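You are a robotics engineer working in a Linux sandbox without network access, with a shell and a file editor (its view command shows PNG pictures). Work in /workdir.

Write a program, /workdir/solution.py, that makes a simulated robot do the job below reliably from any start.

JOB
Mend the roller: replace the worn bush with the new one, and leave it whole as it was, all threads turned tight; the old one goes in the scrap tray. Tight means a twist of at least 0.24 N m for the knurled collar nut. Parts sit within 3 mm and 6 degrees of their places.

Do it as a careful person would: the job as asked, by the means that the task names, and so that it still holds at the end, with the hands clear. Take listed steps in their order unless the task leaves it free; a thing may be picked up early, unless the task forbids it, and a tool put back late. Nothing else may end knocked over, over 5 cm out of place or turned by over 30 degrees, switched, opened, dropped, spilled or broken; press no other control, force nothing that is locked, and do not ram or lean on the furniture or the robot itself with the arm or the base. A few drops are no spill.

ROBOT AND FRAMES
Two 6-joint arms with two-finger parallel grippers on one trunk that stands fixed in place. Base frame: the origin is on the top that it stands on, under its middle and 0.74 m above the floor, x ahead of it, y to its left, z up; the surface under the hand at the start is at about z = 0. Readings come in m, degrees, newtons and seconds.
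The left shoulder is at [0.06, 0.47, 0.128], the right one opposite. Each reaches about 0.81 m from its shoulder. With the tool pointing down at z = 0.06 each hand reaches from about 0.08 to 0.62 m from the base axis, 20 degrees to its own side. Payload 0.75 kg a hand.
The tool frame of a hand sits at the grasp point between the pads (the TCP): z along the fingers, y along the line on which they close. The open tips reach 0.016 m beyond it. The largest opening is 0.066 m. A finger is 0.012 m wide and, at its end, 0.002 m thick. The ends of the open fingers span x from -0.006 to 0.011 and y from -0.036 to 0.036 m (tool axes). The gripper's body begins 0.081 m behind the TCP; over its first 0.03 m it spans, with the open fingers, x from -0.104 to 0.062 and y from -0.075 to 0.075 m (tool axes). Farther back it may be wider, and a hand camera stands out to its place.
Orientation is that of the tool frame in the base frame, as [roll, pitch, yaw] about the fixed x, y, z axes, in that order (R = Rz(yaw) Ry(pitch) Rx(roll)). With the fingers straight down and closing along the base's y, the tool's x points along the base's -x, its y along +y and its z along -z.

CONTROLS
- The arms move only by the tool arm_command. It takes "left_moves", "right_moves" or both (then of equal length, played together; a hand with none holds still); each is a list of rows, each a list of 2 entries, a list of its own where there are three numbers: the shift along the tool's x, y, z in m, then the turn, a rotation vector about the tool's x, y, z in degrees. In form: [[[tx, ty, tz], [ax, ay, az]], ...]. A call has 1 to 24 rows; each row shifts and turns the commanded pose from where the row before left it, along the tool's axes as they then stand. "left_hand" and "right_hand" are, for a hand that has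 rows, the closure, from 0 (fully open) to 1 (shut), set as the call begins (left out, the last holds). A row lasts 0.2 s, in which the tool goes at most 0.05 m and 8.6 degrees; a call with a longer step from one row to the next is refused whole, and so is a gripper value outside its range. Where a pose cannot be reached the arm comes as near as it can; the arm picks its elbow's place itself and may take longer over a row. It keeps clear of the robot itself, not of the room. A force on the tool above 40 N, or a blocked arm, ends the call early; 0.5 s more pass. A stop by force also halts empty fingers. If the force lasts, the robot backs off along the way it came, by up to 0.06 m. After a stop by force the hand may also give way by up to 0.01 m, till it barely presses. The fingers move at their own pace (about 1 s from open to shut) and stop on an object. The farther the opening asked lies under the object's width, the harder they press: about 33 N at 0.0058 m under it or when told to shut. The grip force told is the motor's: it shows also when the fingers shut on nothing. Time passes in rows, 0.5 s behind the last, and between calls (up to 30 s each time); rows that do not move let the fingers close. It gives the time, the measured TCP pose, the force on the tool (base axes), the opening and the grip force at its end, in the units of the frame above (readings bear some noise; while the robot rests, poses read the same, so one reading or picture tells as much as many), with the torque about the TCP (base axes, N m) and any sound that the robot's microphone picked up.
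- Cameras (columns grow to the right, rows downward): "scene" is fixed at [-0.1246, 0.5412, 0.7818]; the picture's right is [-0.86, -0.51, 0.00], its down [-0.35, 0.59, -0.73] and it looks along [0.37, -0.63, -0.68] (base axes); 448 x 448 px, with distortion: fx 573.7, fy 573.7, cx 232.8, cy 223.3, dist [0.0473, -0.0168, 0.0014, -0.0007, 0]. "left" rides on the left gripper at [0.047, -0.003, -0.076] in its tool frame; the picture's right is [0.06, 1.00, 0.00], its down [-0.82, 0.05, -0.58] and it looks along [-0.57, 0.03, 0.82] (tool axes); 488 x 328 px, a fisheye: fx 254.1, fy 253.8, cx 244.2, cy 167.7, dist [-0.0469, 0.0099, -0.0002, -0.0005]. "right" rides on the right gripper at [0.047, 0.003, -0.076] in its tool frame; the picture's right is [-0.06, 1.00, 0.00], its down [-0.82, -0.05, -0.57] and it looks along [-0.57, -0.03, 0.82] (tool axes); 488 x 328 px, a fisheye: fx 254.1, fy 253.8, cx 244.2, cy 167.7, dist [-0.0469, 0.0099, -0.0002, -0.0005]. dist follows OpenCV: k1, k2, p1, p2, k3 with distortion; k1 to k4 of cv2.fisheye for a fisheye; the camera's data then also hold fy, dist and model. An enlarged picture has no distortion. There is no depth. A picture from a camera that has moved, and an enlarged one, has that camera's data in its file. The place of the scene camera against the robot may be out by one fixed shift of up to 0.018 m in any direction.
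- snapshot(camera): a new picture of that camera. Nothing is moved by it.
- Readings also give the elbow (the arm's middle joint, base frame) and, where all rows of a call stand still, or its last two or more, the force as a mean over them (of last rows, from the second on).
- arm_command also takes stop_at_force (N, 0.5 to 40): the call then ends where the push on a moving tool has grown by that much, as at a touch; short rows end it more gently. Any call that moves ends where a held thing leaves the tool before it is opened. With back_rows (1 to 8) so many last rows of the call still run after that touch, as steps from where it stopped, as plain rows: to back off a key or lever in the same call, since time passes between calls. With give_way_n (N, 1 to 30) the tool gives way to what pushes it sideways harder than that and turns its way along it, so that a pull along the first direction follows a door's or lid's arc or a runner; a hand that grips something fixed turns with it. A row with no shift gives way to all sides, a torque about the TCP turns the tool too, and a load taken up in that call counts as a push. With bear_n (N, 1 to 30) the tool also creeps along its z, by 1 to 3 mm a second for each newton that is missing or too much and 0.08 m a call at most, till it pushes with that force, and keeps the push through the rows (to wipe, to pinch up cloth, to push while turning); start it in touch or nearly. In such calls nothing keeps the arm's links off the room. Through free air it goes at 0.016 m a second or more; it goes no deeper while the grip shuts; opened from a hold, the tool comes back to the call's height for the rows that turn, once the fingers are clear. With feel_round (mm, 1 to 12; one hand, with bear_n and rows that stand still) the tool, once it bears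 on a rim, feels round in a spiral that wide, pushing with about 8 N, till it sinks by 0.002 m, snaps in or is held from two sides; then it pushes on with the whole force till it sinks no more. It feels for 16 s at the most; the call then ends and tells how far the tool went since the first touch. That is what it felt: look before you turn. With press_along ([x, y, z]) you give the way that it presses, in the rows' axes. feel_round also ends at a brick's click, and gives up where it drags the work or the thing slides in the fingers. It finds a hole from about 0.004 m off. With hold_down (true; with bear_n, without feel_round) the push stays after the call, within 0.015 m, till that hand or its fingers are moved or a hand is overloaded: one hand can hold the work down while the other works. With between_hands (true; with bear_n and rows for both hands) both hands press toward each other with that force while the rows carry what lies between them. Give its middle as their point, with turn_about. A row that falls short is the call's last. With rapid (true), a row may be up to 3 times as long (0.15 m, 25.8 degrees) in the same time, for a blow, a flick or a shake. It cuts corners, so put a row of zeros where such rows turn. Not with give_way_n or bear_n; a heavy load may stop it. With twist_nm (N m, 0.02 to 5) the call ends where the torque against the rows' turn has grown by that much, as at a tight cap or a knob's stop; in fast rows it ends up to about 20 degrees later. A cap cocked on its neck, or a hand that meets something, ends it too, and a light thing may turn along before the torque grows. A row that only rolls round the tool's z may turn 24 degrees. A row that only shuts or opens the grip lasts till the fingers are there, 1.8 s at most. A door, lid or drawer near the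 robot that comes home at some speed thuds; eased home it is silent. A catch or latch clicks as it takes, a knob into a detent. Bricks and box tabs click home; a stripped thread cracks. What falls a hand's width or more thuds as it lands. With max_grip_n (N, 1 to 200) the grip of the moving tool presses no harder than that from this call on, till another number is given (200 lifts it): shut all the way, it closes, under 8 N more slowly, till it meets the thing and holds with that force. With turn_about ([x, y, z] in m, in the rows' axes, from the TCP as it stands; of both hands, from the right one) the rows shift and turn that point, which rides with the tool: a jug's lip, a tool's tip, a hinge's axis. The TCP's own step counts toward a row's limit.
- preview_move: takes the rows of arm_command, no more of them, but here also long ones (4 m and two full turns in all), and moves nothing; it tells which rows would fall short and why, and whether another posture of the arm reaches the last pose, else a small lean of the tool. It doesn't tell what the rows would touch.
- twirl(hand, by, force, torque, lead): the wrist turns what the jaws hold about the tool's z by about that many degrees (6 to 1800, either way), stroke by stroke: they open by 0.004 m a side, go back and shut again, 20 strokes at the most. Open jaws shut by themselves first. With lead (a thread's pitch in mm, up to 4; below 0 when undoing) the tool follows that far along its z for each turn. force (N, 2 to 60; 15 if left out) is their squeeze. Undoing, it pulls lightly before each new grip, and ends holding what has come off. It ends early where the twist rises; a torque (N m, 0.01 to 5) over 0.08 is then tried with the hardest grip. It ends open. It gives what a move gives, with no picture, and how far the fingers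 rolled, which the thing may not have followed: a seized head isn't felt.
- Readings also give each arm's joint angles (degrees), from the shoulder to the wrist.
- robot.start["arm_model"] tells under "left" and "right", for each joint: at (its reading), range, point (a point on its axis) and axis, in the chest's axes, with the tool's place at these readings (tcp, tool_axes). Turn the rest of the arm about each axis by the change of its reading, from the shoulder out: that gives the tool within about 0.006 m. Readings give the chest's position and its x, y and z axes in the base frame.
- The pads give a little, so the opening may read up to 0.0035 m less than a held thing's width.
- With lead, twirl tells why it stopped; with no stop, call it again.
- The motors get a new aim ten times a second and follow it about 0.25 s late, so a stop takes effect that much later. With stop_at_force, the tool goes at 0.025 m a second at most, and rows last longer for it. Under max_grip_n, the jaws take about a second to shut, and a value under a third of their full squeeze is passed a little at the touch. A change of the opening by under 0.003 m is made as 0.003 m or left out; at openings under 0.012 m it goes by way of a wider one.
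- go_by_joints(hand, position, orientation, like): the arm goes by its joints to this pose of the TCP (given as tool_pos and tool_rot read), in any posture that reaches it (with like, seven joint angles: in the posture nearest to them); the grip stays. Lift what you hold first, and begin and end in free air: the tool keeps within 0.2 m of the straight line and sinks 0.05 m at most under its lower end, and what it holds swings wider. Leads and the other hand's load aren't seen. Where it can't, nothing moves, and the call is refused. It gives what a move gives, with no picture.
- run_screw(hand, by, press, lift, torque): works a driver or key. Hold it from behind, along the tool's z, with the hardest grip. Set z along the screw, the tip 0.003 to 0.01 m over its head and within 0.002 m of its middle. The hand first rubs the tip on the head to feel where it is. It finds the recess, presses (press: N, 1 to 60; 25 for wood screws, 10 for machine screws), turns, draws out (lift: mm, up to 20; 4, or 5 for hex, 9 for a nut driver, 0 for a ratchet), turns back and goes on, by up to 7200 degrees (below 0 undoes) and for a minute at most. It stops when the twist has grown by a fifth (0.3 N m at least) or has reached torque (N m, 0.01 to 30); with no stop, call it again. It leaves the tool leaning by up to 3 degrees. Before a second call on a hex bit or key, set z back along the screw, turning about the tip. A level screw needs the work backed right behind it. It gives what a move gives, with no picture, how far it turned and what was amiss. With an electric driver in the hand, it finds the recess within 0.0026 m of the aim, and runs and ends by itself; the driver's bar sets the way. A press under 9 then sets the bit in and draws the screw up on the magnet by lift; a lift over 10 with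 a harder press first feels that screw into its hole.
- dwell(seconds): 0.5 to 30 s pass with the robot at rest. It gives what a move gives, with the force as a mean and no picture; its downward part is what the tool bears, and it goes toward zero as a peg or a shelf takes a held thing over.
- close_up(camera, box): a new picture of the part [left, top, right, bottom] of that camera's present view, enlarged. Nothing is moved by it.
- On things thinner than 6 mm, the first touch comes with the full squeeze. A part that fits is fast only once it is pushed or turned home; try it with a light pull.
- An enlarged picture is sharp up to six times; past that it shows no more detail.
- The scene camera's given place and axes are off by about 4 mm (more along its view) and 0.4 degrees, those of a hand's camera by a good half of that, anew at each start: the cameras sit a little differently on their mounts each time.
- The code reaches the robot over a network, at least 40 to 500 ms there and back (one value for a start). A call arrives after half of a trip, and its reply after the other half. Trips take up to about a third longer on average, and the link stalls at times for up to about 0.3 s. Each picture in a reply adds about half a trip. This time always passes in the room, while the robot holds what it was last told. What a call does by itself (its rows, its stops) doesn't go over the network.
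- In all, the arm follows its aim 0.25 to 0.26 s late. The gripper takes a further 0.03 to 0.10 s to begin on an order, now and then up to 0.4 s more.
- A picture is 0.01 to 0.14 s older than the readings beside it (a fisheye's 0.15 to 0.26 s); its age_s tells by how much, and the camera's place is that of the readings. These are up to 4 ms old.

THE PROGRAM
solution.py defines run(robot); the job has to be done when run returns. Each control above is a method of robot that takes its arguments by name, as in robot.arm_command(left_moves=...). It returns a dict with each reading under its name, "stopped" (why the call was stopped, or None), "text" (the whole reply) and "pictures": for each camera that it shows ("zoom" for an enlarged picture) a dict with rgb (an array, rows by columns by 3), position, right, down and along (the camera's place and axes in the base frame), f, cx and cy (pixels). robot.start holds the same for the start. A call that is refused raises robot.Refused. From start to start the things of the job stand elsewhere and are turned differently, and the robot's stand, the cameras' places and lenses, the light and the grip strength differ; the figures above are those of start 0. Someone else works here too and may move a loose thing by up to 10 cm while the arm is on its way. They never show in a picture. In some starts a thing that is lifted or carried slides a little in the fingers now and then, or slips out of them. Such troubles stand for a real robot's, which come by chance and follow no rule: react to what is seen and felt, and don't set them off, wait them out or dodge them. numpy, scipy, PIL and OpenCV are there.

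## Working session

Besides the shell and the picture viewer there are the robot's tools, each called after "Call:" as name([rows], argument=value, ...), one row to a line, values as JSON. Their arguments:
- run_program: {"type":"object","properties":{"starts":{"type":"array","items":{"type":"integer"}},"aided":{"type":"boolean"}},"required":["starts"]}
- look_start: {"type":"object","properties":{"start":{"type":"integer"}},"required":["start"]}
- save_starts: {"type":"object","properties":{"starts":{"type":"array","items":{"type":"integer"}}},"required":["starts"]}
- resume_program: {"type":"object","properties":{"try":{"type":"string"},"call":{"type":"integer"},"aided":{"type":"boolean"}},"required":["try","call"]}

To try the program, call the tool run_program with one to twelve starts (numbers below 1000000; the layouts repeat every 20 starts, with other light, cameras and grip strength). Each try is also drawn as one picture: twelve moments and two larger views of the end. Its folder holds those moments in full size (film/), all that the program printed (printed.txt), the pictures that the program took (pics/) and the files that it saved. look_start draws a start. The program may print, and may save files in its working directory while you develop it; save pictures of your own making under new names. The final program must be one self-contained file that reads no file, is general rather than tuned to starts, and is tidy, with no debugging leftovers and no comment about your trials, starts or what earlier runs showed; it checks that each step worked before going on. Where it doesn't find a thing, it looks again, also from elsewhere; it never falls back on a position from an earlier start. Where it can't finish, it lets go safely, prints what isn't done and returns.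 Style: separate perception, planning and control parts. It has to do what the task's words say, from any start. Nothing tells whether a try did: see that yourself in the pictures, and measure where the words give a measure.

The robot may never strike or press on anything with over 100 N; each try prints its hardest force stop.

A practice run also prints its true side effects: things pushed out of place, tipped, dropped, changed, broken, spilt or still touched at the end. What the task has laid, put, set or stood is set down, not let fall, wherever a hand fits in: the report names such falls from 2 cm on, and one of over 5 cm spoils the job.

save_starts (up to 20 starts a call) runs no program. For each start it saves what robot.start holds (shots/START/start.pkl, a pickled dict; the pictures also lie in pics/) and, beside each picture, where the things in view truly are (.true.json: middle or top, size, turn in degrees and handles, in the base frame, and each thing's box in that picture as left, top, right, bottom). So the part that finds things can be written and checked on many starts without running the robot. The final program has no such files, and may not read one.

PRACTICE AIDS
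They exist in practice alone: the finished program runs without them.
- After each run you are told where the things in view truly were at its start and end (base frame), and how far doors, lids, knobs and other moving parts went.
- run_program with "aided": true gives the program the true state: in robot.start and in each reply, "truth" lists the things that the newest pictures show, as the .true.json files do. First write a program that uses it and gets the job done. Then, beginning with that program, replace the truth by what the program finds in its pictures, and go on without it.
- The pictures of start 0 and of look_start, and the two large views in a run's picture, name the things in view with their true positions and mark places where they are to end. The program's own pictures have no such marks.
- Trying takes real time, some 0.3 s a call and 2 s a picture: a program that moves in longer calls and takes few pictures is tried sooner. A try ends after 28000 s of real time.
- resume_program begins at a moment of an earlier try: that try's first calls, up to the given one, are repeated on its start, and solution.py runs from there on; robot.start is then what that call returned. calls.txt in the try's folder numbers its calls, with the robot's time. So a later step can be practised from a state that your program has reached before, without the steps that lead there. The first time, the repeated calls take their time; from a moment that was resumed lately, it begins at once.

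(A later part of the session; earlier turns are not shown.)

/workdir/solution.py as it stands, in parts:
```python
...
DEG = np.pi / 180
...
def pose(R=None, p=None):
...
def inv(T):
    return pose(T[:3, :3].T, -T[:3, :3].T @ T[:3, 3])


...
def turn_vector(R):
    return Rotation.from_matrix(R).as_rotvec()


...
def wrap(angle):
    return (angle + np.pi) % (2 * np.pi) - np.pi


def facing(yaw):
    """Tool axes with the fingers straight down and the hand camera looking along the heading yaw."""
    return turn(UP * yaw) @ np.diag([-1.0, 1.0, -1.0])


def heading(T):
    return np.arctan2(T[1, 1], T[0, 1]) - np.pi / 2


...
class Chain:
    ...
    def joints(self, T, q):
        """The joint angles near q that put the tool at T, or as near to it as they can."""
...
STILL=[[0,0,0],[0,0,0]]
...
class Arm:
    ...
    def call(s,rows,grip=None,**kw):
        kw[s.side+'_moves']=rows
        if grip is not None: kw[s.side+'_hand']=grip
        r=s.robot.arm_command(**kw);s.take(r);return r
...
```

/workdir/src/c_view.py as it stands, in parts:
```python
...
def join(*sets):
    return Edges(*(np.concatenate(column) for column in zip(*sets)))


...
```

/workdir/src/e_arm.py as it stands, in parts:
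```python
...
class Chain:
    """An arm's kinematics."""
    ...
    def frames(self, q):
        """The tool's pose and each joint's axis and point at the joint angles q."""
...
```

```bash
cd /workdir && cat src/c_view.py
```

```text
# ---------------------------------------------------------------------------------------------
# Perception
# ---------------------------------------------------------------------------------------------

class View:
    """A picture with its lens and the pose that the robot gives for its camera."""

    def __init__(self, picture):
        self.rgb = np.asarray(picture["rgb"], np.float32)
        self.height, self.width = self.rgb.shape[:2]
        self.focal = np.array([picture["f"], picture.get("fy", picture["f"])])
        self.centre = np.array([picture["cx"], picture["cy"]])
        self.dist = np.asarray(picture.get("dist", np.zeros(5)), float)
        self.fisheye = picture.get("model") == "fisheye"
        self.given = pose(from_axes([picture[k] for k in ("right", "down", "along")]), picture["position"])
        self.camera = self.given
        self.clear = np.zeros((self.height, self.width), np.uint8)
        self.clear[2:-2, 2:-2] = 1
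        if self.fisheye:
            v, u = np.indices(self.clear.shape)
            self.clear[np.hypot(u - self.centre[0], v - self.centre[1]) > 0.505 * self.width] = 0

    def project(self, points, camera=None):
        x, y, z = np.moveaxis(apply(inv(self.camera if camera is None else camera), points), -1, 0)
        k = self.dist
        if self.fisheye:
            r = np.maximum(np.hypot(x, y), 1e-9)
            t = np.minimum(np.arctan2(r, z), 1.7)
            g = t * (1 + t**2 * (k[0] + t**2 * (k[1] + t**2 * (k[2] + t**2 * k[3])))) / r
            a, b = x * g, y * g
        else:
            a, b = x / np.maximum(z, 1e-3), y / np.maximum(z, 1e-3)
            r2 = np.minimum(a * a + b * b, 1.5)
            g = 1 + r2 * (k[0] + r2 * (k[1] + r2 * k[4]))
            a, b = (a * g + 2 * k[2] * a * b + k[3] * (r2 + 2 * a * a),
                    b * g + k[2] * (r2 + 2 * b * b) + 2 * k[3] * a * b)
        return np.stack([a, b], -1) * self.focal + self.centre

    def shows(self, pixels):
        u, v = np.moveaxis(np.round(np.clip(pixels, 0, [self.width - 1, self.height - 1])).astype(int), -1, 0)
        return self.clear[v, u] > 0

    def sample(self, pixels, layer=None):
        flat = np.clip(pixels, -9, 9999).reshape(-1, 2).astype(np.float32)
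        pad = -len(flat) % 512
        grid = np.vstack([flat, np.zeros((pad, 2), np.float32)]).reshape(-1, 512, 2)
        image = self.rgb if layer is None else layer
        out = cv2.remap(image, grid, None, cv2.INTER_LINEAR, borderMode=cv2.BORDER_REPLICATE)
        return out.reshape((-1,) + image.shape[2:])[:len(flat)].reshape(pixels.shape[:-1] + image.shape[2:])

    def outline(self, corners, camera=None):
        """The picture's polygon round a convex body."""
        t = np.linspace(0, 1, 7)[:, None, None, None]
        dense = (corners[:, None] * t + corners[None] * (1 - t)).reshape(-1, 3)
        return cv2.convexHull(np.round(self.project(dense, camera)).astype(np.int32))

    def hide(self, corners, camera=None):
        cv2.fillConvexPoly(self.clear, self.outline(corners, camera), 0)

    def hide_fingers(self, mount, opening):
        for side in (1, -1):
            self.hide((FINGER_HULL + [0, opening / 2, 0]) * [1, side, 1], mount)


# Points on a model's edges: place, direction along the edge, the way out of the body across it,
# and the colour change expected on going out (zeros: any change).
Edges = namedtuple("Edges", "points along outward change")


def join(*sets):
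    return Edges(*(np.concatenate(column) for column in zip(*sets)))


def pick(edges, chosen):
    return Edges(*(column[chosen] for column in edges))


def ring(centre, radius, count, change):
    angle = np.arange(count) * 2 * np.pi / count
    out = np.c_[np.cos(angle), np.sin(angle), np.zeros(count)]
    return Edges(centre + radius * out, np.cross(UP, out), out, np.tile(np.asarray(change, float), (count, 1)))


def line(a, b, outward, count, change, span=(0.03, 0.97)):
    a, b = np.asarray(a, float), np.asarray(b, float)
    t = np.linspace(*span, count)[:, None]
    return Edges(a + (b - a) * t, *(np.tile(np.asarray(v, float), (count, 1)) for v in (unit(b - a), outward, change)))


def behind(eye, points, cylinders):
    """Which points are hidden from the eye by upright cylinders (x, y, radius, low, high)."""
    d = points - eye
    a = np.maximum(d[:, 0] ** 2 + d[:, 1] ** 2, 1e-12)
    dz = np.where(np.abs(d[:, 2]) < 1e-9, 1e-9, d[:, 2])
    hidden = np.zeros(len(points), bool)
    for x, y, radius, low, high in cylinders:
        off = eye[:2] - (x, y)
        b = d[:, :2] @ off
        square = b * b - a * (off @ off - radius**2)
        root = np.sqrt(np.maximum(square, 0))
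        ends = np.sort([(low - eye[2]) / dz, (high - eye[2]) / dz], axis=0)
        first = np.maximum(np.maximum((-b - root) / a, ends[0]), 0)
        hidden |= (square > 0) & (first < np.minimum(np.minimum((-b + root) / a, ends[1]), 0.995))
    return hidden


def edge_normals(view, edges, camera):
    pixels = view.project(edges.points, camera)
    along = view.project(edges.points + 1e-4 * edges.along, camera) - pixels
    normal = unit(np.c_[along[:, 1], -along[:, 0]])
    out = view.project(edges.points + 1e-4 * edges.outward, camera) - pixels
    return pixels, normal * np.where(np.sum(normal * out, 1) < 0, -1, 1)[:, None]


def edge_profiles(view, pixels, normal, change, reach):
    """How strongly the picture changes, in the expected way, at offsets along each normal."""
    offsets = np.arange(-reach - 1.5, reach + 1.51, 0.5)
    across = pixels[:, None] + offsets[None, :, None] * normal[:, None]
    sideways = normal[:, None, ::-1] * [-1, 1]
    colour = sum(view.sample(across + k * sideways) for k in (-1, 0, 1)) / 3
    slope = (colour[:, 4:] - colour[:, :-4] + colour[:, 3:-1] - colour[:, 1:-3]) / 3
    signed = np.einsum("nmc,nc->nm", slope, change)
    return offsets[2:-2], np.where(change.any(1)[:, None], signed, np.linalg.norm(slope, axis=2))


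def seek_edges(view, edges, camera, reach, least=7.0):
    """For each model point, the nearest strong edge across it: which were found, where, and their normals."""
    pixels, normal = edge_normals(view, edges, camera)
    offsets, strength = edge_profiles(view, pixels, normal, edges.change, reach)
    best = np.argmax((strength * np.exp(-0.5 * (offsets / (1.2 * reach)) ** 2))[:, 1:-1], 1) + 1
    before, peak, after = (strength[np.arange(len(best)), best + k] for k in (-1, 0, 1))
    shift = offsets[best] + 0.5 * np.clip(0.5 * (before - after) / np.minimum(before - 2 * peak + after, -1e-6), -1, 1)
    found = (peak >= np.maximum(before, after)) & (peak > least)
    return found, (pixels + shift[:, None] * normal)[found], normal[found]


Fit = namedtuple("Fit", "x share count weight")


def fit_edges(view, edges_for, camera_at, spread, reaches, x=None, masked=True, least=7.0):
    """Fit the parameters x of camera_at(x), the camera's pose in a model's frame, to the model's edges.

    spread is how far each parameter may be expected to lie from zero. The fit's share tells how many of
    the visible model points lie on an edge of the picture, its weight how well x is pinned down.
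    """
    spread = np.asarray(spread, float)
    x = np.zeros(len(spread)) if x is None else x
    for reach in reaches:
        camera = camera_at(x)
        edges = edges_for(camera[:3, 3])
        if masked:
            edges = pick(edges, view.shows(view.project(edges.points, camera)))
        if len(edges.points) < 8:
            return Fit(x, 0.0, 0, np.diag(spread**-2.0))
        found, pixels, normal = seek_edges(view, edges, camera, reach, least)
        points, scale = edges.points[found], max(0.4, reach / 5)

        def misfit(y):
            return np.r_[np.sum((view.project(points, camera_at(y)) - pixels) * normal, 1), 2 * scale * y / spread]

        x, weight = robust_fit(misfit, x, scale, prior=len(x), rounds=2)
    good = int(np.sum(np.abs(misfit(x)[:len(points)]) < 0.8))
    return Fit(x, good / len(edges.points), good, weight / (2 * scale) ** 2)


def fit_mount(view, given, opening):
    """The hand camera's true pose in its tool frame, from where the fingers show in its picture."""
    tip, heel, back, inner = FINGER_CORNERS + [0, opening / 2, 0]
    sets = []
    for side in (1, -1):
        flip = np.array([1, side, 1])
        sets += [line(tip * flip, back * flip, [1, 0, 1], 16, BRIGHTER, (0.08, 0.8)),
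                 line(tip * flip, heel * flip, [0, -side, 0], 8, BRIGHTER, (0.2, 0.8)),
                 line(heel * flip, inner * flip, [0, -side, 0], 16, BRIGHTER, (0.08, 0.95))]
    edges = join(*sets)
    spread = [0.0025] * 3 + [0.2 * DEG] * 3
    fit = fit_edges(view, lambda eye: edges, lambda x: nudged(given, x), spread, (16, 12, 8, 5, 3, 2), masked=False)
    return nudged(given, fit.x), fit.share


def colour_ratios(rgb):
    """log(R/G), log(G/B) and log brightness."""
    logs = np.log(np.asarray(rgb, np.float32) + 6)
    return np.stack([logs[..., 0] - logs[..., 1], logs[..., 1] - logs[..., 2], logs[..., :2].mean(-1)], -1)


def tints(view):
    """The picture's colour ratios against those of the wooden top, which takes out light and colour cast."""
    ratios = colour_ratios(cv2.GaussianBlur(view.rgb, (0, 0), 0.8))
    red, yellow, light = np.moveaxis(ratios, -1, 0)
    woody = (view.clear > 0) & (red > 0.06) & (red < 0.42) & (yellow > 0.2) & (yellow < 0.75) & (light > 4.5)
    return ratios - (np.median(ratios[woody], 0) if woody.sum() > 300 else np.float32([0.2, 0.42, 5.2]))


def is_orange(tint):
    red, yellow, light = np.moveaxis(tint, -1, 0)
    return (red > 0.3) & (red < 1.15) & (yellow + 0.42 > 0.35 * (red + 0.2)) & (yellow < 0.2 + 0.75 * red) & (light > -1.2)


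def roller_solids(stack):
    solids = [(0, DISC_Y, DISC_RADIUS - 0.001, 0, DISC_RIM - 0.001), (0, DIE_Y, DIE_RADIUS - 0.001, 0, DIE_RIM - 0.001)]
    return solids + [(0, 0, radius, 0, top) for radius, top in stack]


def roller_edges(eye, stack):
    """The roller's outlines that can be seen from the eye, in the roller's frame."""
    corners = [(PLATE_HALF, PLATE_Y[0]), (PLATE_HALF, PLATE_Y[1]), (-PLATE_HALF, PLATE_Y[1]), (-PLATE_HALF, PLATE_Y[0])]
    sets = []
    for a, b, out in zip(corners, corners[1:] + corners[:1], ([1, 0, 0], [0, 1, 0], [-1, 0, 0], [0, -1, 0])):
        z = PLATE_RIM if np.dot(out[:2], eye[:2] - a) < 0 else PLATE_FOOT
        sets.append(line([*a, z], [*b, z], out, 45, LESS_RED))
    for rim in (ring([0, DISC_Y, DISC_RIM], DISC_RADIUS, 140, WARMER), ring([0, DIE_Y, DIE_RIM], DIE_RADIUS, 70, BRIGHTER)):
        sets.append(pick(rim, np.sum(rim.outward * (eye - rim.points), 1) < 0))
    edges = join(*sets)
    return pick(edges, ~behind(eye, edges.points, roller_solids(stack)))


def search_plate(view):
    """The roller's rough pose from the orange of its plate, and how well that matches (1 at best)."""
    cell, half = 0.005, 36
    x, y = np.meshgrid(np.arange(-0.35, 0.75, cell), np.arange(-0.6, 0.7, cell), indexing="ij")
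    pixels = view.project(np.stack([x, y, np.full_like(x, 0.02)], -1))
    orange = view.sample(pixels, is_orange(tints(view)).astype(np.float32)) * view.shows(pixels)
    u, v = np.meshgrid(*[np.arange(-half, half + 1) * cell] * 2, indexing="ij")
    best = (-1.0, None)
    for yaw in np.arange(-90, 90, 6) * DEG:
        a, b = np.cos(yaw) * u + np.sin(yaw) * v, np.cos(yaw) * v - np.sin(yaw) * u
        outside = np.maximum(np.abs(a) - PLATE_HALF, np.abs(b) - (PLATE_Y[1] - DISC_Y))
        painted = (outside < 0) & (np.hypot(a, b) > DISC_RADIUS)
        pattern = np.where(painted, 1.0, np.where(outside < 0.025, -0.7, 0.0)) / painted.sum()
        score = cv2.filter2D(orange.astype(np.float32), -1, pattern.astype(np.float32), borderType=cv2.BORDER_CONSTANT)
        at = np.unravel_index(np.argmax(score), score.shape)
        if score[at] > best[0]:
            best = (float(score[at]), pose(turn(UP * yaw), [x[at], y[at], 0]))
    score, middle = best
    return [middle @ pose(turn(UP * flip)) @ pose(p=[0, -DISC_Y, 0]) for flip in (0, np.pi)], score


def fit_roller(view, roller, stack, spread, reaches):
    """The camera's pose in the roller's frame, starting from where the view now has it."""
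    start = inv(roller) @ view.camera
    fit = fit_edges(view, lambda eye: roller_edges(eye, stack), lambda x: nudged(start, x), spread, reaches)
    return nudged(start, fit.x), fit
```

```bash
cd /workdir && cat src/e_arm.py dev/x3.py dev/t6.py dev/sheet.py
```

```text
# ---------------------------------------------------------------------------------------------
# Control
# ---------------------------------------------------------------------------------------------

class Chain:
    """An arm's kinematics."""

    def __init__(self, start, side):
        model = start["arm_model"][side]
        chest = pose(from_axes(start["chest axes"]), start["chest position"])
        self.live = [i for i, axis in enumerate(model["axis"]) if np.linalg.norm(axis) > 0.5]
        self.at = np.radians(model["at"])[self.live]
        self.limits = np.radians(model["range"])[self.live]
        self.axes = unit(np.array(model["axis"])[self.live] @ chest[:3, :3].T)
        self.points = apply(chest, np.array(model["point"])[self.live])
        self.tool_at = chest @ pose(from_axes(model["tool_axes"]), model["tcp"])

    def frames(self, q):
        """The tool's pose and each joint's axis and point at the joint angles q."""
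        T, axes, points = np.eye(4), [], []
        for axis, point, angle in zip(self.axes, self.points, q - self.at):
            axes.append(T[:3, :3] @ axis)
            points.append(apply(T, point))
            R = turn(axis * angle)
            T = T @ pose(R, point - R @ point)
        return T @ self.tool_at, np.array(axes), np.array(points)

    def tool(self, q):
        return self.frames(q)[0]

    def joints(self, T, q):
        """The joint angles near q that put the tool at T, or as near to it as they can."""
        for _ in range(40):
            now, axes, points = self.frames(q)
            miss = gap(now, T)
            if np.abs(miss).max() < 1e-6:
                break
            J = np.c_[np.cross(axes, now[:3, 3] - points), axes].T
            step = np.linalg.solve(J.T @ J + 1e-5 * np.eye(6), J.T @ miss)
            q = q + step * min(1.0, 0.4 / max(np.abs(step).max(), 1e-9))
        return q


STILL=[[0,0,0],[0,0,0]]
def tool_of(r,h): return pose(Rotation.from_euler('xyz',r[h+'_tool_rot'],degrees=True).as_matrix(),r[h+'_tool_pos'])
class Arm:
    def __init__(s,robot,side):
        s.robot=robot;s.side=side;s.chain=Chain(robot.start,side)
        s.band=np.radians([0.2,0.75,0.42,0.22,0.28,0.22]);s.lag=np.zeros(6)
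        s.take(robot.start)
        s.given=GIVEN[side]
    def take(s,r):
        s.reply=r;s.read=tool_of(r,s.side)
        qm=np.radians(r[s.side+'_joint angles'])[s.chain.live]
        s.q=s.chain.joints(s.read,qm);s.opening=r[s.side+'_opening'];s.force=np.array(r[s.side+'_wrist_force'])
    def call(s,rows,grip=None,**kw):
        kw[s.side+'_moves']=rows
        if grip is not None: kw[s.side+'_hand']=grip
        r=s.robot.arm_command(**kw);s.take(r);return r
    def rows(s,qs):
        C=s.chain.tool(s.q+s.lag);out=[]
        for q in qs:
            T=s.chain.tool(q);D=inv(C)@T;out.append([D[:3,3].tolist(),np.degrees(turn_vector(D[:3,:3])).tolist()]);C=T
        return out
    def go(s,T,step=0.03,hold=2,**kw):
        d=T[:3,3]-s.read[:3,3];w=turn_vector(s.read[:3,:3].T@T[:3,:3])
        n=int(max(1,np.ceil(np.linalg.norm(d)/step),np.ceil(np.degrees(np.linalg.norm(w))/6)))
        if n>20:
            s.go(pose(s.read[:3,:3]@turn(w/2),s.read[:3,3]+d/2),step,**kw);return s.go(T,step,hold,**kw)
        qs=[];q=s.q;lag=s.lag
        for i in range(1,n+1):
            q2=s.chain.joints(pose(s.read[:3,:3]@turn(w*i/n),s.read[:3,3]+d*i/n),q)
            mv=np.abs(q2-q)>np.radians(0.04)
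            lag=np.where(mv,np.sign(q2-q)*s.band,lag);q=q2;qs.append(q+lag)
        end=lag
        qs+=[qs[-1]]*hold+[q]
        r=s.call(s.rows(qs),**kw)
        s.lag=np.clip(np.clip(q+end-s.q,-s.band,s.band)-end,-s.band,s.band)
        return r
GIVEN={'left':pose(from_axes([[0.0598,0.9982,0],[-0.8165,0.0489,-0.5752],[-0.5742,0.0344,0.818]]),[0.047,-0.003,-0.075]),
 'right':pose(from_axes([[-0.0598,0.9982,0],[-0.8165,-0.0489,-0.5752],[-0.5742,-0.0344,0.818]]),[0.047,0.0028,-0.0764])}
import pickle
def run(robot):
    np.set_printoptions(suppress=True,precision=2,linewidth=200)
    L=Arm(robot,'left');Rr=Arm(robot,'right');log=[]
    v=View(robot.start['pictures']['scene']);Ts,sc=search_plate(v);pin=Ts[0][:3,3]
    for a in (L,Rr): a.go(pose(facing(0),[*a.read[:2,3],0.33]))
    Rr.go(pose(facing(0),[0.25,-0.4,0.33]))
    def shot(a,p,yaw,fromhigh=False):
        T=pose(facing(yaw*DEG),p);a.go(T)
        pic=robot.snapshot(camera=a.side)['pictures'][a.side];log.append(dict(side=a.side,pic=pic,r=a.reply,cmd=T));print(a.side,p,yaw,gap(a.read,T)[:3]*1000,a.reply['stopped'])
    L.go(pose(facing(0),pin+[-0.02,0.05,0.33]))
    for d,yaw in [([-0.02,0.05,0.26],0),([0,0,0.2],0),([0,0,0.2],-70),([0,0,0.2],-140),([0,0,0.2],40),([0,0,0.16],0),([-0.1,0.1,0.16],0),([-0.15,0.15,0.1],0),([-0.15,0.15,0.2],0),([0.0,0.15,0.2],-30),([0.02,-0.1,0.2],60),([0.02,-0.13,0.12],60),([0.02,-0.1,0.22],0)]:
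        shot(L,pin+d,yaw)
    L.go(pose(facing(0),[0.2,0.35,0.3]))
    Rr.go(pose(facing(0),[pin[0],-0.1,0.3]))
    for p,yaw in [([pin[0],-0.05,0.26],60),([pin[0],-0.05,0.2],90),([pin[0],-0.05,0.12],70),([pin[0],-0.1,0.2],20),([pin[0],-0.2,0.2],70),([pin[0]-0.05,-0.15,0.12],90)]:
        shot(Rr,np.array(p),yaw)
    pickle.dump((robot.start,log),open('log.pkl','wb'))
import sys,time,json,pickle,glob;sys.path.insert(0,'dev')
exec(''.join(open(f).read() for f in sorted(glob.glob('src/[abce]_*.py'))))
np.set_printoptions(suppress=True,precision=2,linewidth=200)
allr=pickle.load(open('dev/cal.pkl','rb'))
def lever(ch,q):
    T,ax,pt=ch.frames(q)
    masses=[(pt[1]+pt[2])/2,(pt[2]+pt[4])/2,(pt[4]+T[:3,3])/2];m=[0.8,0.9,1.0];first=[1,2,4]
    tau=np.zeros(6)
    for j in range(6):
        for c,mm,f in zip(masses,m,first):
            if j<=f+ (1 if f>1 else 0): tau[j]+=ax[j]@np.cross(c-pt[j],[0,0,-9.81*mm])
    return tau
for st,roller,rec in allr:
  for side in ('left','right'):
    ch=Chain(st,side);R=[r for r in rec if r[0]==side]
    qs=[ch.joints(r[1],r[2][ch.live]) for r in R];taus=[lever(ch,q) for q in qs]
    for name,sp in (('joints',[3*DEG]*6+[1e-6]*3+[1e-6]*6+[.0005]*3+[.2*DEG]*3),('+flex',[3*DEG]*6+[.3*DEG]*3+[1e-6]*6+[.0005]*3+[.2*DEG]*3),('+base',[3*DEG]*6+[.3*DEG]*3+[.003]*3+[.5*DEG]*3+[.0005]*3+[.2*DEG]*3)):
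        sp=np.array(sp)
        def errs(x):
            out=[]
            for r,q,tau in zip(R,qs,taus):
                d=x[:6].copy();d[[1,2,4]]+=x[6:9]*tau[[1,2,4]]
                T=pose(p=ch.points[1])@nudged(np.eye(4),x[9:15])@pose(p=-ch.points[1])@ch.tool(q+d)@nudged(r[5],x[15:21])
                out.append(gap(r[3],inv(roller)@T))
            return out
        def f(x):
            out=[]
            for r,e in zip(R,errs(x)):
                cov=np.linalg.inv(r[4][3])+np.diag([.0003**2]*3+[(.08*DEG)**2]*3);out.append(np.linalg.solve(np.linalg.cholesky(cov),e))
            return np.concatenate(out+[x/sp])
        x,_=robust_fit(f,np.zeros(21),2.0,prior=21,rounds=4)
        e=np.array(errs(x));print(side,name,'rms mm',e[:,:3].std(0)*1000,'deg',e[:,3:].std(0)/DEG,'dq',x[:6]/DEG,'flex',x[6:9]/DEG,'base',x[9:12]*1000,x[12:15]/DEG,'m',x[15:18]*1000,x[18:]/DEG)
import sys,cv2,numpy as np,os
def sheet(ims,cols,out,scale=1.0,labels=None):
    h=max(i.shape[0] for i in ims);w=max(i.shape[1] for i in ims)
    rows=(len(ims)+cols-1)//cols
    m=np.zeros((rows*h,cols*w,3),np.uint8)
    for k,i in enumerate(ims):
        i=i.copy()
        if labels: cv2.putText(i,str(labels[k]),(4,16),0,0.55,(255,0,255),2)
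        m[k//cols*h:k//cols*h+i.shape[0],k%cols*w:k%cols*w+i.shape[1]]=i
    if scale!=1: m=cv2.resize(m,None,fx=scale,fy=scale,interpolation=cv2.INTER_AREA if scale<1 else cv2.INTER_CUBIC)
    cv2.imwrite(out,m)
if __name__=='__main__':
    cols=int(sys.argv[1]);scale=float(sys.argv[2]);fs=sys.argv[3:]
    sheet([cv2.imread(f) for f in fs],cols,'/workdir/dev/a.png',scale,[os.path.basename(f)[:-4] for f in fs])
```

View /workdir/start0/pics/000_scene.png

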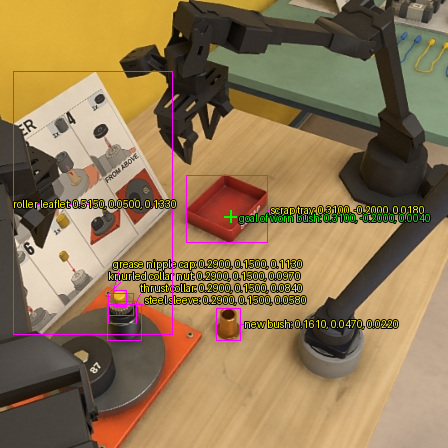

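```bash
cd /workdir && cat dev/t5.py; ls runs/008_start3 runs/008_start3/pics | head -60; python3 -c "
import json,glob
for k in range(20):
    f=glob.glob(f'shots/{k}/*scene*.true.json')+glob.glob(f'shots/{k}/**/*scene*.true.json')
    t=json.load(open(f[0]))
    if k==0: print(json.dumps(t)[:3000])
"
```

```text
import sys,time,json,pickle,glob;sys.path.insert(0,'dev')
exec(''.join(open(f).read() for f in sorted(glob.glob('src/[abce]_*.py'))))
np.set_printoptions(suppress=True,precision=2,linewidth=200)
ST=[(.025,.08),(.018,.105),(.009,.121)]
allr=[]
for d in sorted(glob.glob('runs/008_*')):
    i=int(d.split('start')[1]);st,log=pickle.load(open(d+'/log.pkl','rb'))
    tr=[t for t in json.load(open(f'shots/{i}/pics/000_scene.true.json'))['things'] if t['name']=='steel sleeve'][0]['centre']
    roller=pose(p=[*tr[:2],0]);print(d);M={};last={};rec=[]
    for l in log:
        h=l['side'];v=View(l['pic']);o=l['r'][h+'_opening']
        m,sh=fit_mount(v,GIVEN[h],o);M.setdefault(h,m);v.hide_fingers(M[h],o)
        rd=v.given@inv(GIVEN[h]);v.camera=nudged(rd,last.get(h,np.zeros(6)))@M[h]
        c,f=fit_roller(v,roller,ST,[.008]*3+[3*DEG]*3,(30,20,14,8,5,3,2) if h not in last else (12,8,5,3,2))
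        g=gap(rd,roller@c@inv(M[h]));last[h]=g
        print(h[0],rd[:3,3],round(np.degrees(wrap(heading(rd)))),'dp',g[:3]*1000,'dr',g[3:]/DEG,round(f.share,2),f.count,'mount',gap(GIVEN[h],m)[:3]*1000,round(sh,2))
        rec.append((h,rd,np.radians(l['r'][h+'_joint angles']),c,f,M[h]))
    allr.append((st,roller,rec))
pickle.dump([(s,r,[(h,rd,q,c,tuple(f),m) for h,rd,q,c,f,m in rec]) for s,r,rec in allr],open('dev/cal.pkl','wb'))
runs/008_start3:
calls.txt
film
film.png
log.pkl
pics
printed.txt
solution.py

runs/008_start3/pics:
000_left.json
000_left.png
000_right.json
000_right.png
000_scene.json
000_scene.png
007_left.json
007_left.png
010_left.json
010_left.png
012_left.json
012_left.png
015_left.json
015_left.png
019_left.json
019_left.png
021_left.json
021_left.png
024_left.json
024_left.png
026_left.json
026_left.png
028_left.json
028_left.png
222_left.json
222_left.png
224_left.json
224_left.png
226_left.json
226_left.png
229_left.json
229_left.png
233_right.json
233_right.png
235_right.json
235_right.png
238_right.json
238_right.png
240_right.json
240_right.png
242_right.json
242_right.png
245_right.json
245_right.png
{"time_s": 0.0, "things": [{"name": "new bush", "centre": [0.161, 0.047, 0.022], "size": [0.04, 0.04, 0.044], "yaw": -64.0, "tilt": 0, "foot_top_z": [0.0, 0.044], "box": [216, 308, 240, 340]}, {"name": "steel sleeve", "centre": [0.29, 0.15, 0.058], "size": [0.049, 0.048, 0.04], "yaw": -90.0, "tilt": 0, "foot_top_z": [0.038, 0.078], "box": [107, 304, 141, 340]}, {"name": "thrust collar", "centre": [0.29, 0.15, 0.084], "size": [0.042, 0.042, 0.01], "yaw": -90.0, "tilt": 0, "foot_top_z": [0.079, 0.089], "box": [108, 301, 136, 323]}, {"name": "knurled collar nut", "centre": [0.29, 0.15, 0.097], "size": [0.036, 0.036, 0.016], "yaw": -90.0, "tilt": 0, "foot_top_z":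 [0.089, 0.105], "box": [108, 293, 133, 315]}, {"name": "grease nipple cap", "centre": [0.29, 0.15, 0.113], "size": [0.018, 0.018, 0.016], "yaw": -90.0, "tilt": 0, "foot_top_z": [0.105, 0.121], "box": [113, 290, 126, 306]}, {"name": "scrap tray", "top": [0.31, -0.2, 0.004], "size": [0.134, 0.104], "yaw": -93.0}, {"name": "scrap tray", "centre": [0.31, -0.2, 0.018], "size": [0.14, 0.11, 0.035], "yaw": -93.0, "tilt": 0, "foot_top_z": [0.0, 0.035], "box": [186, 175, 267, 242]}, {"name": "roller leaflet", "centre": [0.515, 0.05, 0.133], "size": [0.42, 0.193, 0.265], "yaw": -90.0, "tilt": 0, "foot_top_z": [0.0, 0.265], "box": [13, 71, 172, 334]}]}
```

```bash
cd /workdir && python3 dev/sheet.py 3 1.0 runs/008_start3/pics/0{07,10,12,15,19,21}_left.png && cat runs/008_start3/calls.txt | head -30; python3 - <<'E'
import pickle
s=pickle.load(open('shots/0/start.pkl','rb'))
print(s.keys()); print(s['arm_model']['left']); print(s['text'][:1500])
E
```

```text
1 1.9 s arm_command
2 3.8 s arm_command
3 7.8 s arm_command
4 10.2 s arm_command
5 12.3 s arm_command
6 12.8 s snapshot
7 15.1 s arm_command
8 15.6 s snapshot
9 19.8 s arm_command
10 20.2 s snapshot
11 24.4 s arm_command
12 24.8 s snapshot
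13 29.8 s arm_command
14 31.4 s arm_command
15 31.9 s snapshot
16 33.2 s arm_command
17 33.7 s snapshot
18 35.0 s arm_command
19 35.5 s snapshot
20 36.9 s arm_command
21 37.4 s snapshot
22 38.8 s arm_command
23 39.2 s snapshot
24 40.5 s arm_command
25 41.7 s arm_command
26 42.9 s arm_command
27 44.0 s arm_command
28 45.2 s arm_command
29 46.4 s arm_command
30 47.5 s arm_command
dict_keys(['stopped', 'text', 'time', 'left_tool_pos', 'left_tool_rot', 'left_wrist_force', 'left_torque', 'left_opening', 'left_finger_force', 'left_joint angles', 'left_elbow', 'right_tool_pos', 'right_tool_rot', 'right_wrist_force', 'right_torque', 'right_opening', 'right_finger_force', 'right_joint angles', 'right_elbow', 'chest position', 'chest axes', 'pictures', 'arm_model'])
{'at': [37.0, -6.41, 0.0, 80.89, -0.01, 106.02, 36.96], 'range': [[-175.0, 175.0], [-104.0, 70.0], [0.0, 0.0], [2.0, 178.0], [-175.0, 175.0], [-105.0, 126.0], [-175.0, 175.0]], 'point': [[0.06, 0.47, -0.048], [0.06, 0.47, 0.0], [0.06, 0.47, 0.0], [0.0805, 0.4545, 0.3048], [0.2344, 0.3386, 0.3583], [0.3114, 0.2806, 0.3851], [0.3106, 0.2811, 0.2803]], 'axis': [[0.0, 0.0, -1.0], [0.6019, 0.7986, 0.0], [0.0, 0.0, 0.0], [0.6019, 0.7986, 0.0], [-0.7695, 0.5799, -0.2675], [0.6018, 0.7986, 0.0002], [0.007, -0.0055, 1.0]], 'slides': [False, False, False, False, False, False, False], 'tcp': [0.31, 0.2817, 0.1853], 'tool_axes': [[-1.0, -0.0001, 0.0062], [-0.0001, 1.0, 0.0055], [-0.0062, 0.0055, -1.0]]}
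time: 0.0
left_tool_pos: [0.31, 0.2817, 0.3132]
left_tool_rot: [179.7, -0.4, 180.0]
left_wrist_force: [0.3, -0.5, -0.3]
left_torque: [-0.01, 0.03, 0.02]
left_opening: 0.066
left_finger_force: 0.1
left_joint angles: [37.0, -6.4, 0.0, 80.9, 0.0, 106.0, 37.0]
left_elbow: [0.0809, 0.4549, 0.4331]
right_tool_pos: [0.2819, -0.0678, 0.2705]
right_tool_rot: [-179.4, -0.4, -179.9]
right_wrist_force: [0.3, 0.5, 0.3]
right_torque: [0.0, 0.0, 0.03]
right_opening: 0.066
right_finger_force: 0.0
right_joint angles: [61.1, 24.0, 0.0, 48.0, 0.1, 108.7, 61.0]
right_elbow: [0.145, -0.316, 0.3778]
chest position: [0.0001, -0.0, 0.1281]
chest axes: [[1.0, 0.0, 0.0], [0.0, 1.0, 0.0], [0.0, 0.0, 1.0]]
```

View /workdir/dev/a.png

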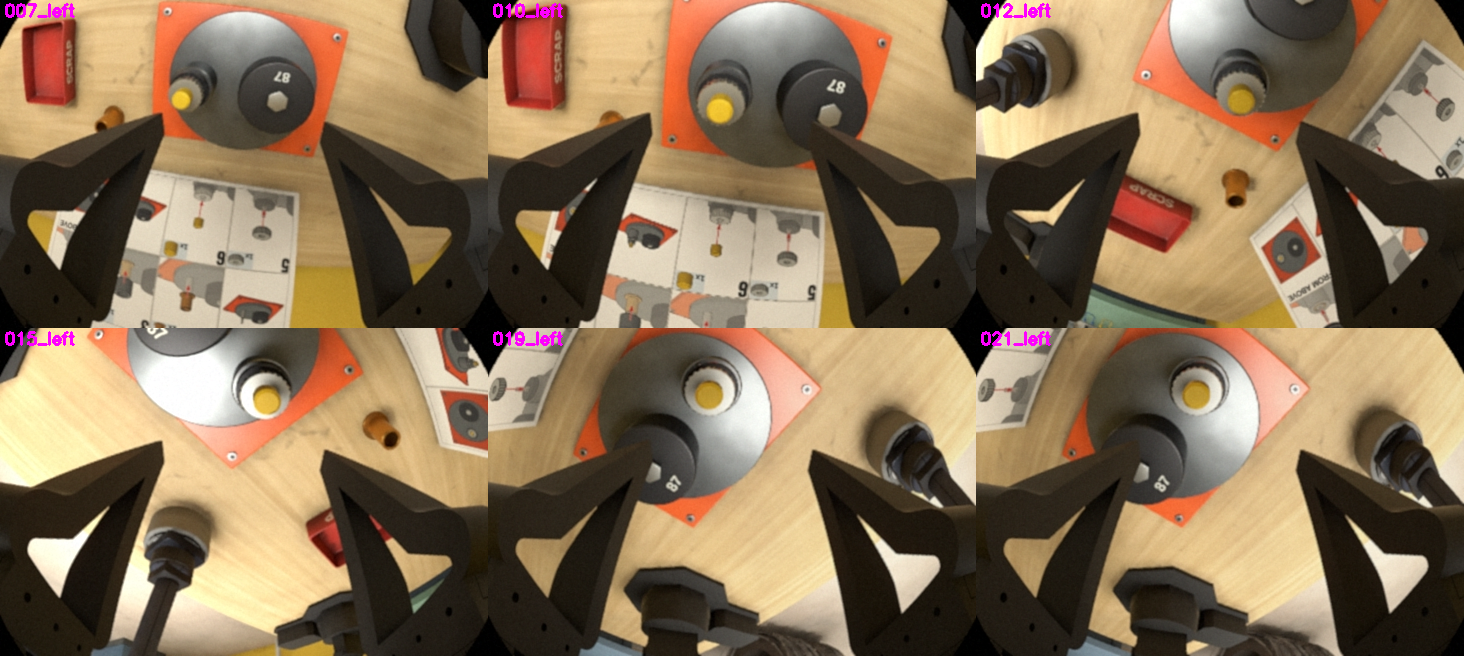

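```bash
cd /workdir && cat > dev/x4.py <<'E'
import pickle
def run(robot):
    np.set_printoptions(suppress=True,precision=2,linewidth=200)
    rng=np.random.default_rng(1);log=[]
    A=Arm(robot,'left');ch=A.chain
    C=[A.read.copy(),A.q.copy()]
    def go(p,yaw,hold=2,step=0.03,**kw):
        p0=C[0][:3,3].copy();y0=wrap(heading(C[0]));n=int(max(1,np.linalg.norm(p-p0)/step+1,abs(yaw-y0)/DEG/7+1));n=min(n,22)
        rows=[];qs=[]
        for i in range(1,n+1):
            T=pose(facing(y0+(yaw-y0)*i/n),p0+(p-p0)*i/n);D=inv(C[0])@T
            rows.append([D[:3,3].tolist(),np.degrees(turn_vector(D[:3,:3])).tolist()]);C[0]=T;C[1]=ch.joints(T,C[1]);qs.append(C[1])
        r=A.call(rows+[STILL]*hold,**kw);log.append(dict(qs=np.array(qs),q=A.q,r={k:v for k,v in r.items() if k!='pictures'},kw=kw));return r
    go(np.array([*A.read[:2,3],0.33]),0)
    Rr=Arm(robot,'right');Rr.go(pose(facing(0),[*Rr.read[:2,3],0.33]));Rr.go(pose(facing(0),[0.25,-0.4,0.33]))
    go(np.array([0.2,0.2,0.33]),0)
    for k in range(14):
        p=np.array([rng.uniform(0.1,0.27),rng.uniform(-0.03,0.3),rng.uniform(0.17,0.25)]);y=rng.uniform(-60,20)*DEG
        go(p,y)
        for d in ([0,0,.02],[0,0,-.02],[0,0,-.02],[.02,0,0],[-.02,0,0],[0,.02,0],[0,-.02,0]):
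            p=p+d;go(p,y)
    go(np.array([0.12,0.25,0.2]),0);go(np.array([0.1,0.27,0.08]),0)
    r=go(np.array([0.1,0.27,-0.02]),0,step=0.005,stop_at_force=8,grip=1);print(r['text'])
    for k in range(3):
        r=A.call([STILL]*3);print(r['left_tool_pos'],r['left_wrist_force'])
    for k in range(8):
        r=A.call([[[0,0,-0.003],[0,0,0]],STILL,STILL]);print(r['left_tool_pos'],r['left_wrist_force'])
    pickle.dump((robot.start,log),open('log.pkl','wb'))
E
cat src/[abce]_*.py dev/x4.py > solution.py
```

```text
(no output)
```

Call:
run_program(starts=[0,20])

```text
start 0: the program ran to its end; ended at 183 s after 130 calls; force stops 0; side effects: none; picture: runs/009_start0/film.png
truly, at the start (base frame, m): new bush middle [0.161, 0.047, 0.022], turned -64.0 degrees; steel sleeve middle [0.29, 0.15, 0.058], turned -90.0 degrees; thrust collar middle [0.29, 0.15, 0.084], turned -90.0 degrees; knurled collar nut middle [0.29, 0.15, 0.097], turned -90.0 degrees; grease nipple cap middle [0.29, 0.15, 0.113], turned -90.0 degrees; scrap tray top [0.31, -0.2, 0.004], turned -93.0 degrees; scrap tray middle [0.31, -0.2, 0.018], turned -93.0 degrees; roller leaflet middle [0.515, 0.05, 0.133], turned -90.0 degrees
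truly, at the end (base frame, m): new bush middle [0.161, 0.047, 0.022], turned -64.0 degrees; steel sleeve middle [0.29, 0.15, 0.058], turned -90.0 degrees; thrust collar middle [0.29, 0.15, 0.084], turned -90.0 degrees; knurled collar nut middle [0.29, 0.15, 0.097], turned -90.0 degrees; grease nipple cap middle [0.29, 0.15, 0.113], turned -90.0 degrees; scrap tray top [0.31, -0.2, 0.004], turned -93.0 degrees; scrap tray middle [0.31, -0.2, 0.018], turned -93.0 degrees
time: 169.2
left_tool_pos: [0.1026, 0.2679, 0.0152]
left_tool_rot: [-179.0, 1.0, 178.8]
left_wrist_force: [-0.7, 2.0, 3.9]
left_torque: [-0.12, -0.01, -0.05]
left_opening: 0.0
left_finger_force: 25.7
left_joint angles: [78.8, -11.8, 0.0, 148.6, -1.1, 41.9, 78.3]
left_elbow: [0.0589, 0.4731, 0.4342]
right_tool_pos: [0.2488, -0.4033, 0.328]
right_tool_rot: [179.3, 0.0, 179.8]
right_wrist_force: [-0.4, 0.1, 0.8]
right_torque: [0.02, 0.0, 0.01]
right_opening: 0.066
right_finger_force: 0.1
right_joint angles: [18.8, -26.7, 0.0, 96.2, 0.7, 110.3, 19.2]
right_elbow: [-0.017, -0.496, 0.4229]
left joints allow a turn about the tool's z of: [250.0, -90.0]
chest position: [0.0001, -0.0, 0.1281]
chest axes: [[1.0, 0.0, 0.0], [0.0, 1.0, 0.0001], [0.0, -0.0001, 1.0]]
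stopped in row 16 (left hand): the force on the tool changed by as much as was asked; the commanded pose now lies on the row's line, as far along as the tool got
[0.1025, 0.2678, 0.0153] [-0.7, 3.1, -0.6]
[0.1026, 0.2677, 0.0153] [-0.1, 1.0, 0.1]
[0.1026, 0.2676, 0.0154] [-0.7, 1.3, 0.5]
[0.1024, 0.27, 0.0158] [-0.1, 0.7, -2.2]
[0.1022, 0.2713, 0.0163] [1.0, -0.2, -3.2]
[0.1022, 0.2721, 0.02] [-0.6, 0.1, -3.9]
[0.1022, 0.272, 0.0226] [-1.0, -0.5, -3.3]
[0.1023, 0.2724, 0.0256] [0.3, -0.2, -2.2]
[0.1021, 0.2733, 0.0289] [0.9, -0.6, -3.4]
[0.1022, 0.272, 0.0329] [0.7, 0.0, -3.0]
[0.1025, 0.2716, 0.0353] [0.7, 0.1, -2.9]

start 20: the program ran to its end; ended at 229 s after 130 calls; force stops 0; side effects: none; picture: runs/009_start20/film.png
truly, at the start (base frame, m): new bush middle [0.161, 0.047, 0.022], turned -64.0 degrees; steel sleeve middle [0.29, 0.15, 0.058], turned -90.0 degrees; thrust collar middle [0.29, 0.15, 0.084], turned -90.0 degrees; knurled collar nut middle [0.29, 0.15, 0.097], turned -90.0 degrees; grease nipple cap middle [0.29, 0.15, 0.113], turned -90.0 degrees; scrap tray top [0.31, -0.2, 0.004], turned -93.0 degrees; roller leaflet middle [0.515, 0.05, 0.133], turned -90.0 degrees; scrap tray middle [0.31, -0.2, 0.018], turned -93.0 degrees
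truly, at the end (base frame, m): new bush middle [0.161, 0.047, 0.022], turned -64.0 degrees; steel sleeve middle [0.29, 0.15, 0.058], turned -90.0 degrees; thrust collar middle [0.29, 0.15, 0.084], turned -90.0 degrees; knurled collar nut middle [0.29, 0.15, 0.097], turned -90.0 degrees; grease nipple cap middle [0.29, 0.15, 0.113], turned -90.0 degrees; scrap tray top [0.31, -0.2, 0.004], turned -93.0 degrees; scrap tray middle [0.31, -0.2, 0.018], turned -93.0 degrees
time: 211.8
left_tool_pos: [0.1013, 0.2679, 0.0152]
left_tool_rot: [-179.1, 0.7, 180.0]
left_wrist_force: [0.3, 0.8, 8.8]
left_torque: [0.07, 0.05, -0.06]
left_opening: 0.0
left_finger_force: 26.2
left_joint angles: [78.9, -11.6, 0.0, 148.5, -0.7, 42.1, 79.4]
left_elbow: [0.0599, 0.4721, 0.4341]
right_tool_pos: [0.2486, -0.4069, 0.3323]
right_tool_rot: [178.2, 0.6, 180.0]
right_wrist_force: [-0.3, -0.1, -0.2]
right_torque: [-0.03, 0.01, 0.01]
right_opening: 0.0661
right_finger_force: 0.1
right_joint angles: [16.9, -27.2, 0.0, 95.7, 1.7, 110.4, 17.5]
right_elbow: [-0.0209, -0.495, 0.4219]
left joints allow a turn about the tool's z of: [250.0, -90.0]
chest position: [-0.0002, -0.0001, 0.1281]
chest axes: [[1.0, 0.0, 0.0], [0.0, 1.0, 0.0001], [0.0, -0.0001, 1.0]]
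stopped in row 16 (left hand): the force on the tool changed by as much as was asked; the commanded pose now lies on the row's line, as far along as the tool got
[0.1013, 0.2679, 0.0152] [-0.5, 0.1, 3.7]
[0.1013, 0.2679, 0.0153] [-0.4, 0.1, 2.9]
[0.1013, 0.2679, 0.0153] [-1.1, -0.7, 2.9]
[0.1011, 0.2684, 0.0152] [-0.4, -0.2, -1.5]
[0.1006, 0.271, 0.0169] [0.4, -0.6, -3.5]
[0.1006, 0.2713, 0.0195] [0.1, -0.2, -3.9]
[0.1006, 0.2712, 0.0219] [0.7, -0.7, -2.9]
[0.1007, 0.2716, 0.025] [-1.0, -0.5, -3.1]
[0.1003, 0.2718, 0.0276] [0.3, -0.5, -3.1]
[0.1005, 0.2714, 0.0306] [-0.2, 0.4, -3.5]
[0.1004, 0.2716, 0.0341] [0.0, 0.6, -3.6]
```

```bash
cd /workdir && cat > dev/t7.py <<'E'
import sys,time,json,pickle,glob;sys.path.insert(0,'dev')
exec(''.join(open(f).read() for f in sorted(glob.glob('src/[abce]_*.py'))))
np.set_printoptions(suppress=True,precision=2,linewidth=200)
for d in sorted(glob.glob('runs/009_*')):
    st,log=pickle.load(open(d+'/log.pkl','rb'));ch=Chain(st,'left');print(d)
    rec=[]
    for a,b in zip(log[:-2],log[1:-1]):
        qs=np.vstack([a['qs'][-1:],b['qs']]);mv=b['q']-a['q'];s=np.sign(qs[-1]-qs[-2]);lag=qs[-1]-b['q']
        T,ax,pt=ch.frames(b['q']);r=np.hypot(*(T[:2,3]-pt[1][:2]))
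        rec.append((lag/DEG,s*(np.abs(mv)>0.3*DEG)*(np.sign(mv)==s),r,np.abs(qs[-1]-qs[-2])/DEG,np.hypot(*(T[:2,3]-pt[2][:2]))))
    L,S,R,V,R2=map(np.array,zip(*rec))
    for j in range(6):
        for s in (1,-1):
            m=S[:,j]==s
            if m.sum()<3: print(j,s,'few',L[:,j].min(),L[:,j].max());continue
            A=np.c_[np.ones(m.sum()),R[m]-0.4];c=np.linalg.lstsq(A,L[m,j],rcond=None)[0]
            A2=np.c_[A,np.minimum(V[m,j],4)];c2=np.linalg.lstsq(A2,L[m,j],rcond=None)[0]
            print(j,s,m.sum(),'mean',L[m,j].mean().round(2),'sd',L[m,j].std().round(2),'fit',c,'res',(L[m,j]-A@c).std().round(2),c2,(L[m,j]-A2@c2).std().round(2))
E
python3 dev/t7.py
```

```text
runs/009_start0
0 1 36 mean -0.08 sd 0.29 fit [-0.02  0.58] res 0.29 [ 0.01  0.51 -0.01] 0.29
0 -1 36 mean -0.43 sd 0.19 fit [-0.36  0.74] res 0.18 [-0.4   0.83  0.02] 0.18
1 1 41 mean 0.4 sd 0.35 fit [ 0.22 -2.72] res 0.25 [ 0.13 -2.78  0.04] 0.25
1 -1 32 mean -1.05 sd 0.72 fit [-1.74 -7.06] res 0.22 [-1.56 -6.98 -0.06] 0.21
2 1 61 mean 0.26 sd 0.36 fit [0.54 2.91] res 0.25 [0.42 2.79 0.03] 0.25
2 -1 46 mean -0.54 sd 0.44 fit [-0.38  2.27] res 0.39 [-0.09  2.65 -0.08] 0.38
3 1 few 0.18660394241231718 0.7221886377238449
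3 -1 few 0.18660394241231718 0.7221886377238449
4 1 34 mean 0.24 sd 0.31 fit [ 0.14 -1.27] res 0.29 [ 0.04 -1.37  0.04] 0.28
4 -1 44 mean -0.29 sd 0.28 fit [-0.44 -1.66] res 0.24 [-0.35 -1.61 -0.03] 0.23
5 1 36 mean -0.05 sd 0.28 fit [0.01 0.64] res 0.27 [ 0.15  0.52 -0.05] 0.27
5 -1 34 mean -0.41 sd 0.24 fit [-0.24  1.73] res 0.2 [-0.28  1.76  0.01] 0.2
runs/009_start20
0 1 34 mean -0.13 sd 0.22 fit [-0.03  0.97] res 0.21 [-0.05  1.02  0.01] 0.21
0 -1 33 mean -0.42 sd 0.18 fit [-0.35  0.76] res 0.17 [-0.35  0.78  0.  ] 0.17
1 1 40 mean 0.58 sd 0.31 fit [ 0.41 -2.4 ] res 0.24 [ 0.46 -2.34 -0.02] 0.24
1 -1 31 mean -0.95 sd 0.6 fit [-1.53 -6.04] res 0.17 [-1.44 -6.   -0.03] 0.16
2 1 60 mean 0.39 sd 0.29 fit [0.62 2.43] res 0.21 [0.6  2.41 0.01] 0.21
2 -1 47 mean -0.38 sd 0.43 fit [-0.16  3.01] res 0.33 [-0.22  2.94  0.02] 0.33
3 1 few 0.0411928115555918 0.5939390938787813
3 -1 few 0.0411928115555918 0.5939390938787813
4 1 33 mean 0.13 sd 0.34 fit [-0.06 -2.34] res 0.24 [-0.   -2.26 -0.02] 0.24
4 -1 43 mean -0.4 sd 0.22 fit [-0.56 -1.83] res 0.13 [-0.56 -1.83 -0.  ] 0.13
5 1 35 mean -0.1 sd 0.26 fit [0.03 1.28] res 0.23 [-0.05  1.34  0.03] 0.23
5 -1 32 mean -0.44 sd 0.2 fit [-0.38  0.62] res 0.2 [-0.39  0.64  0.01] 0.2
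```

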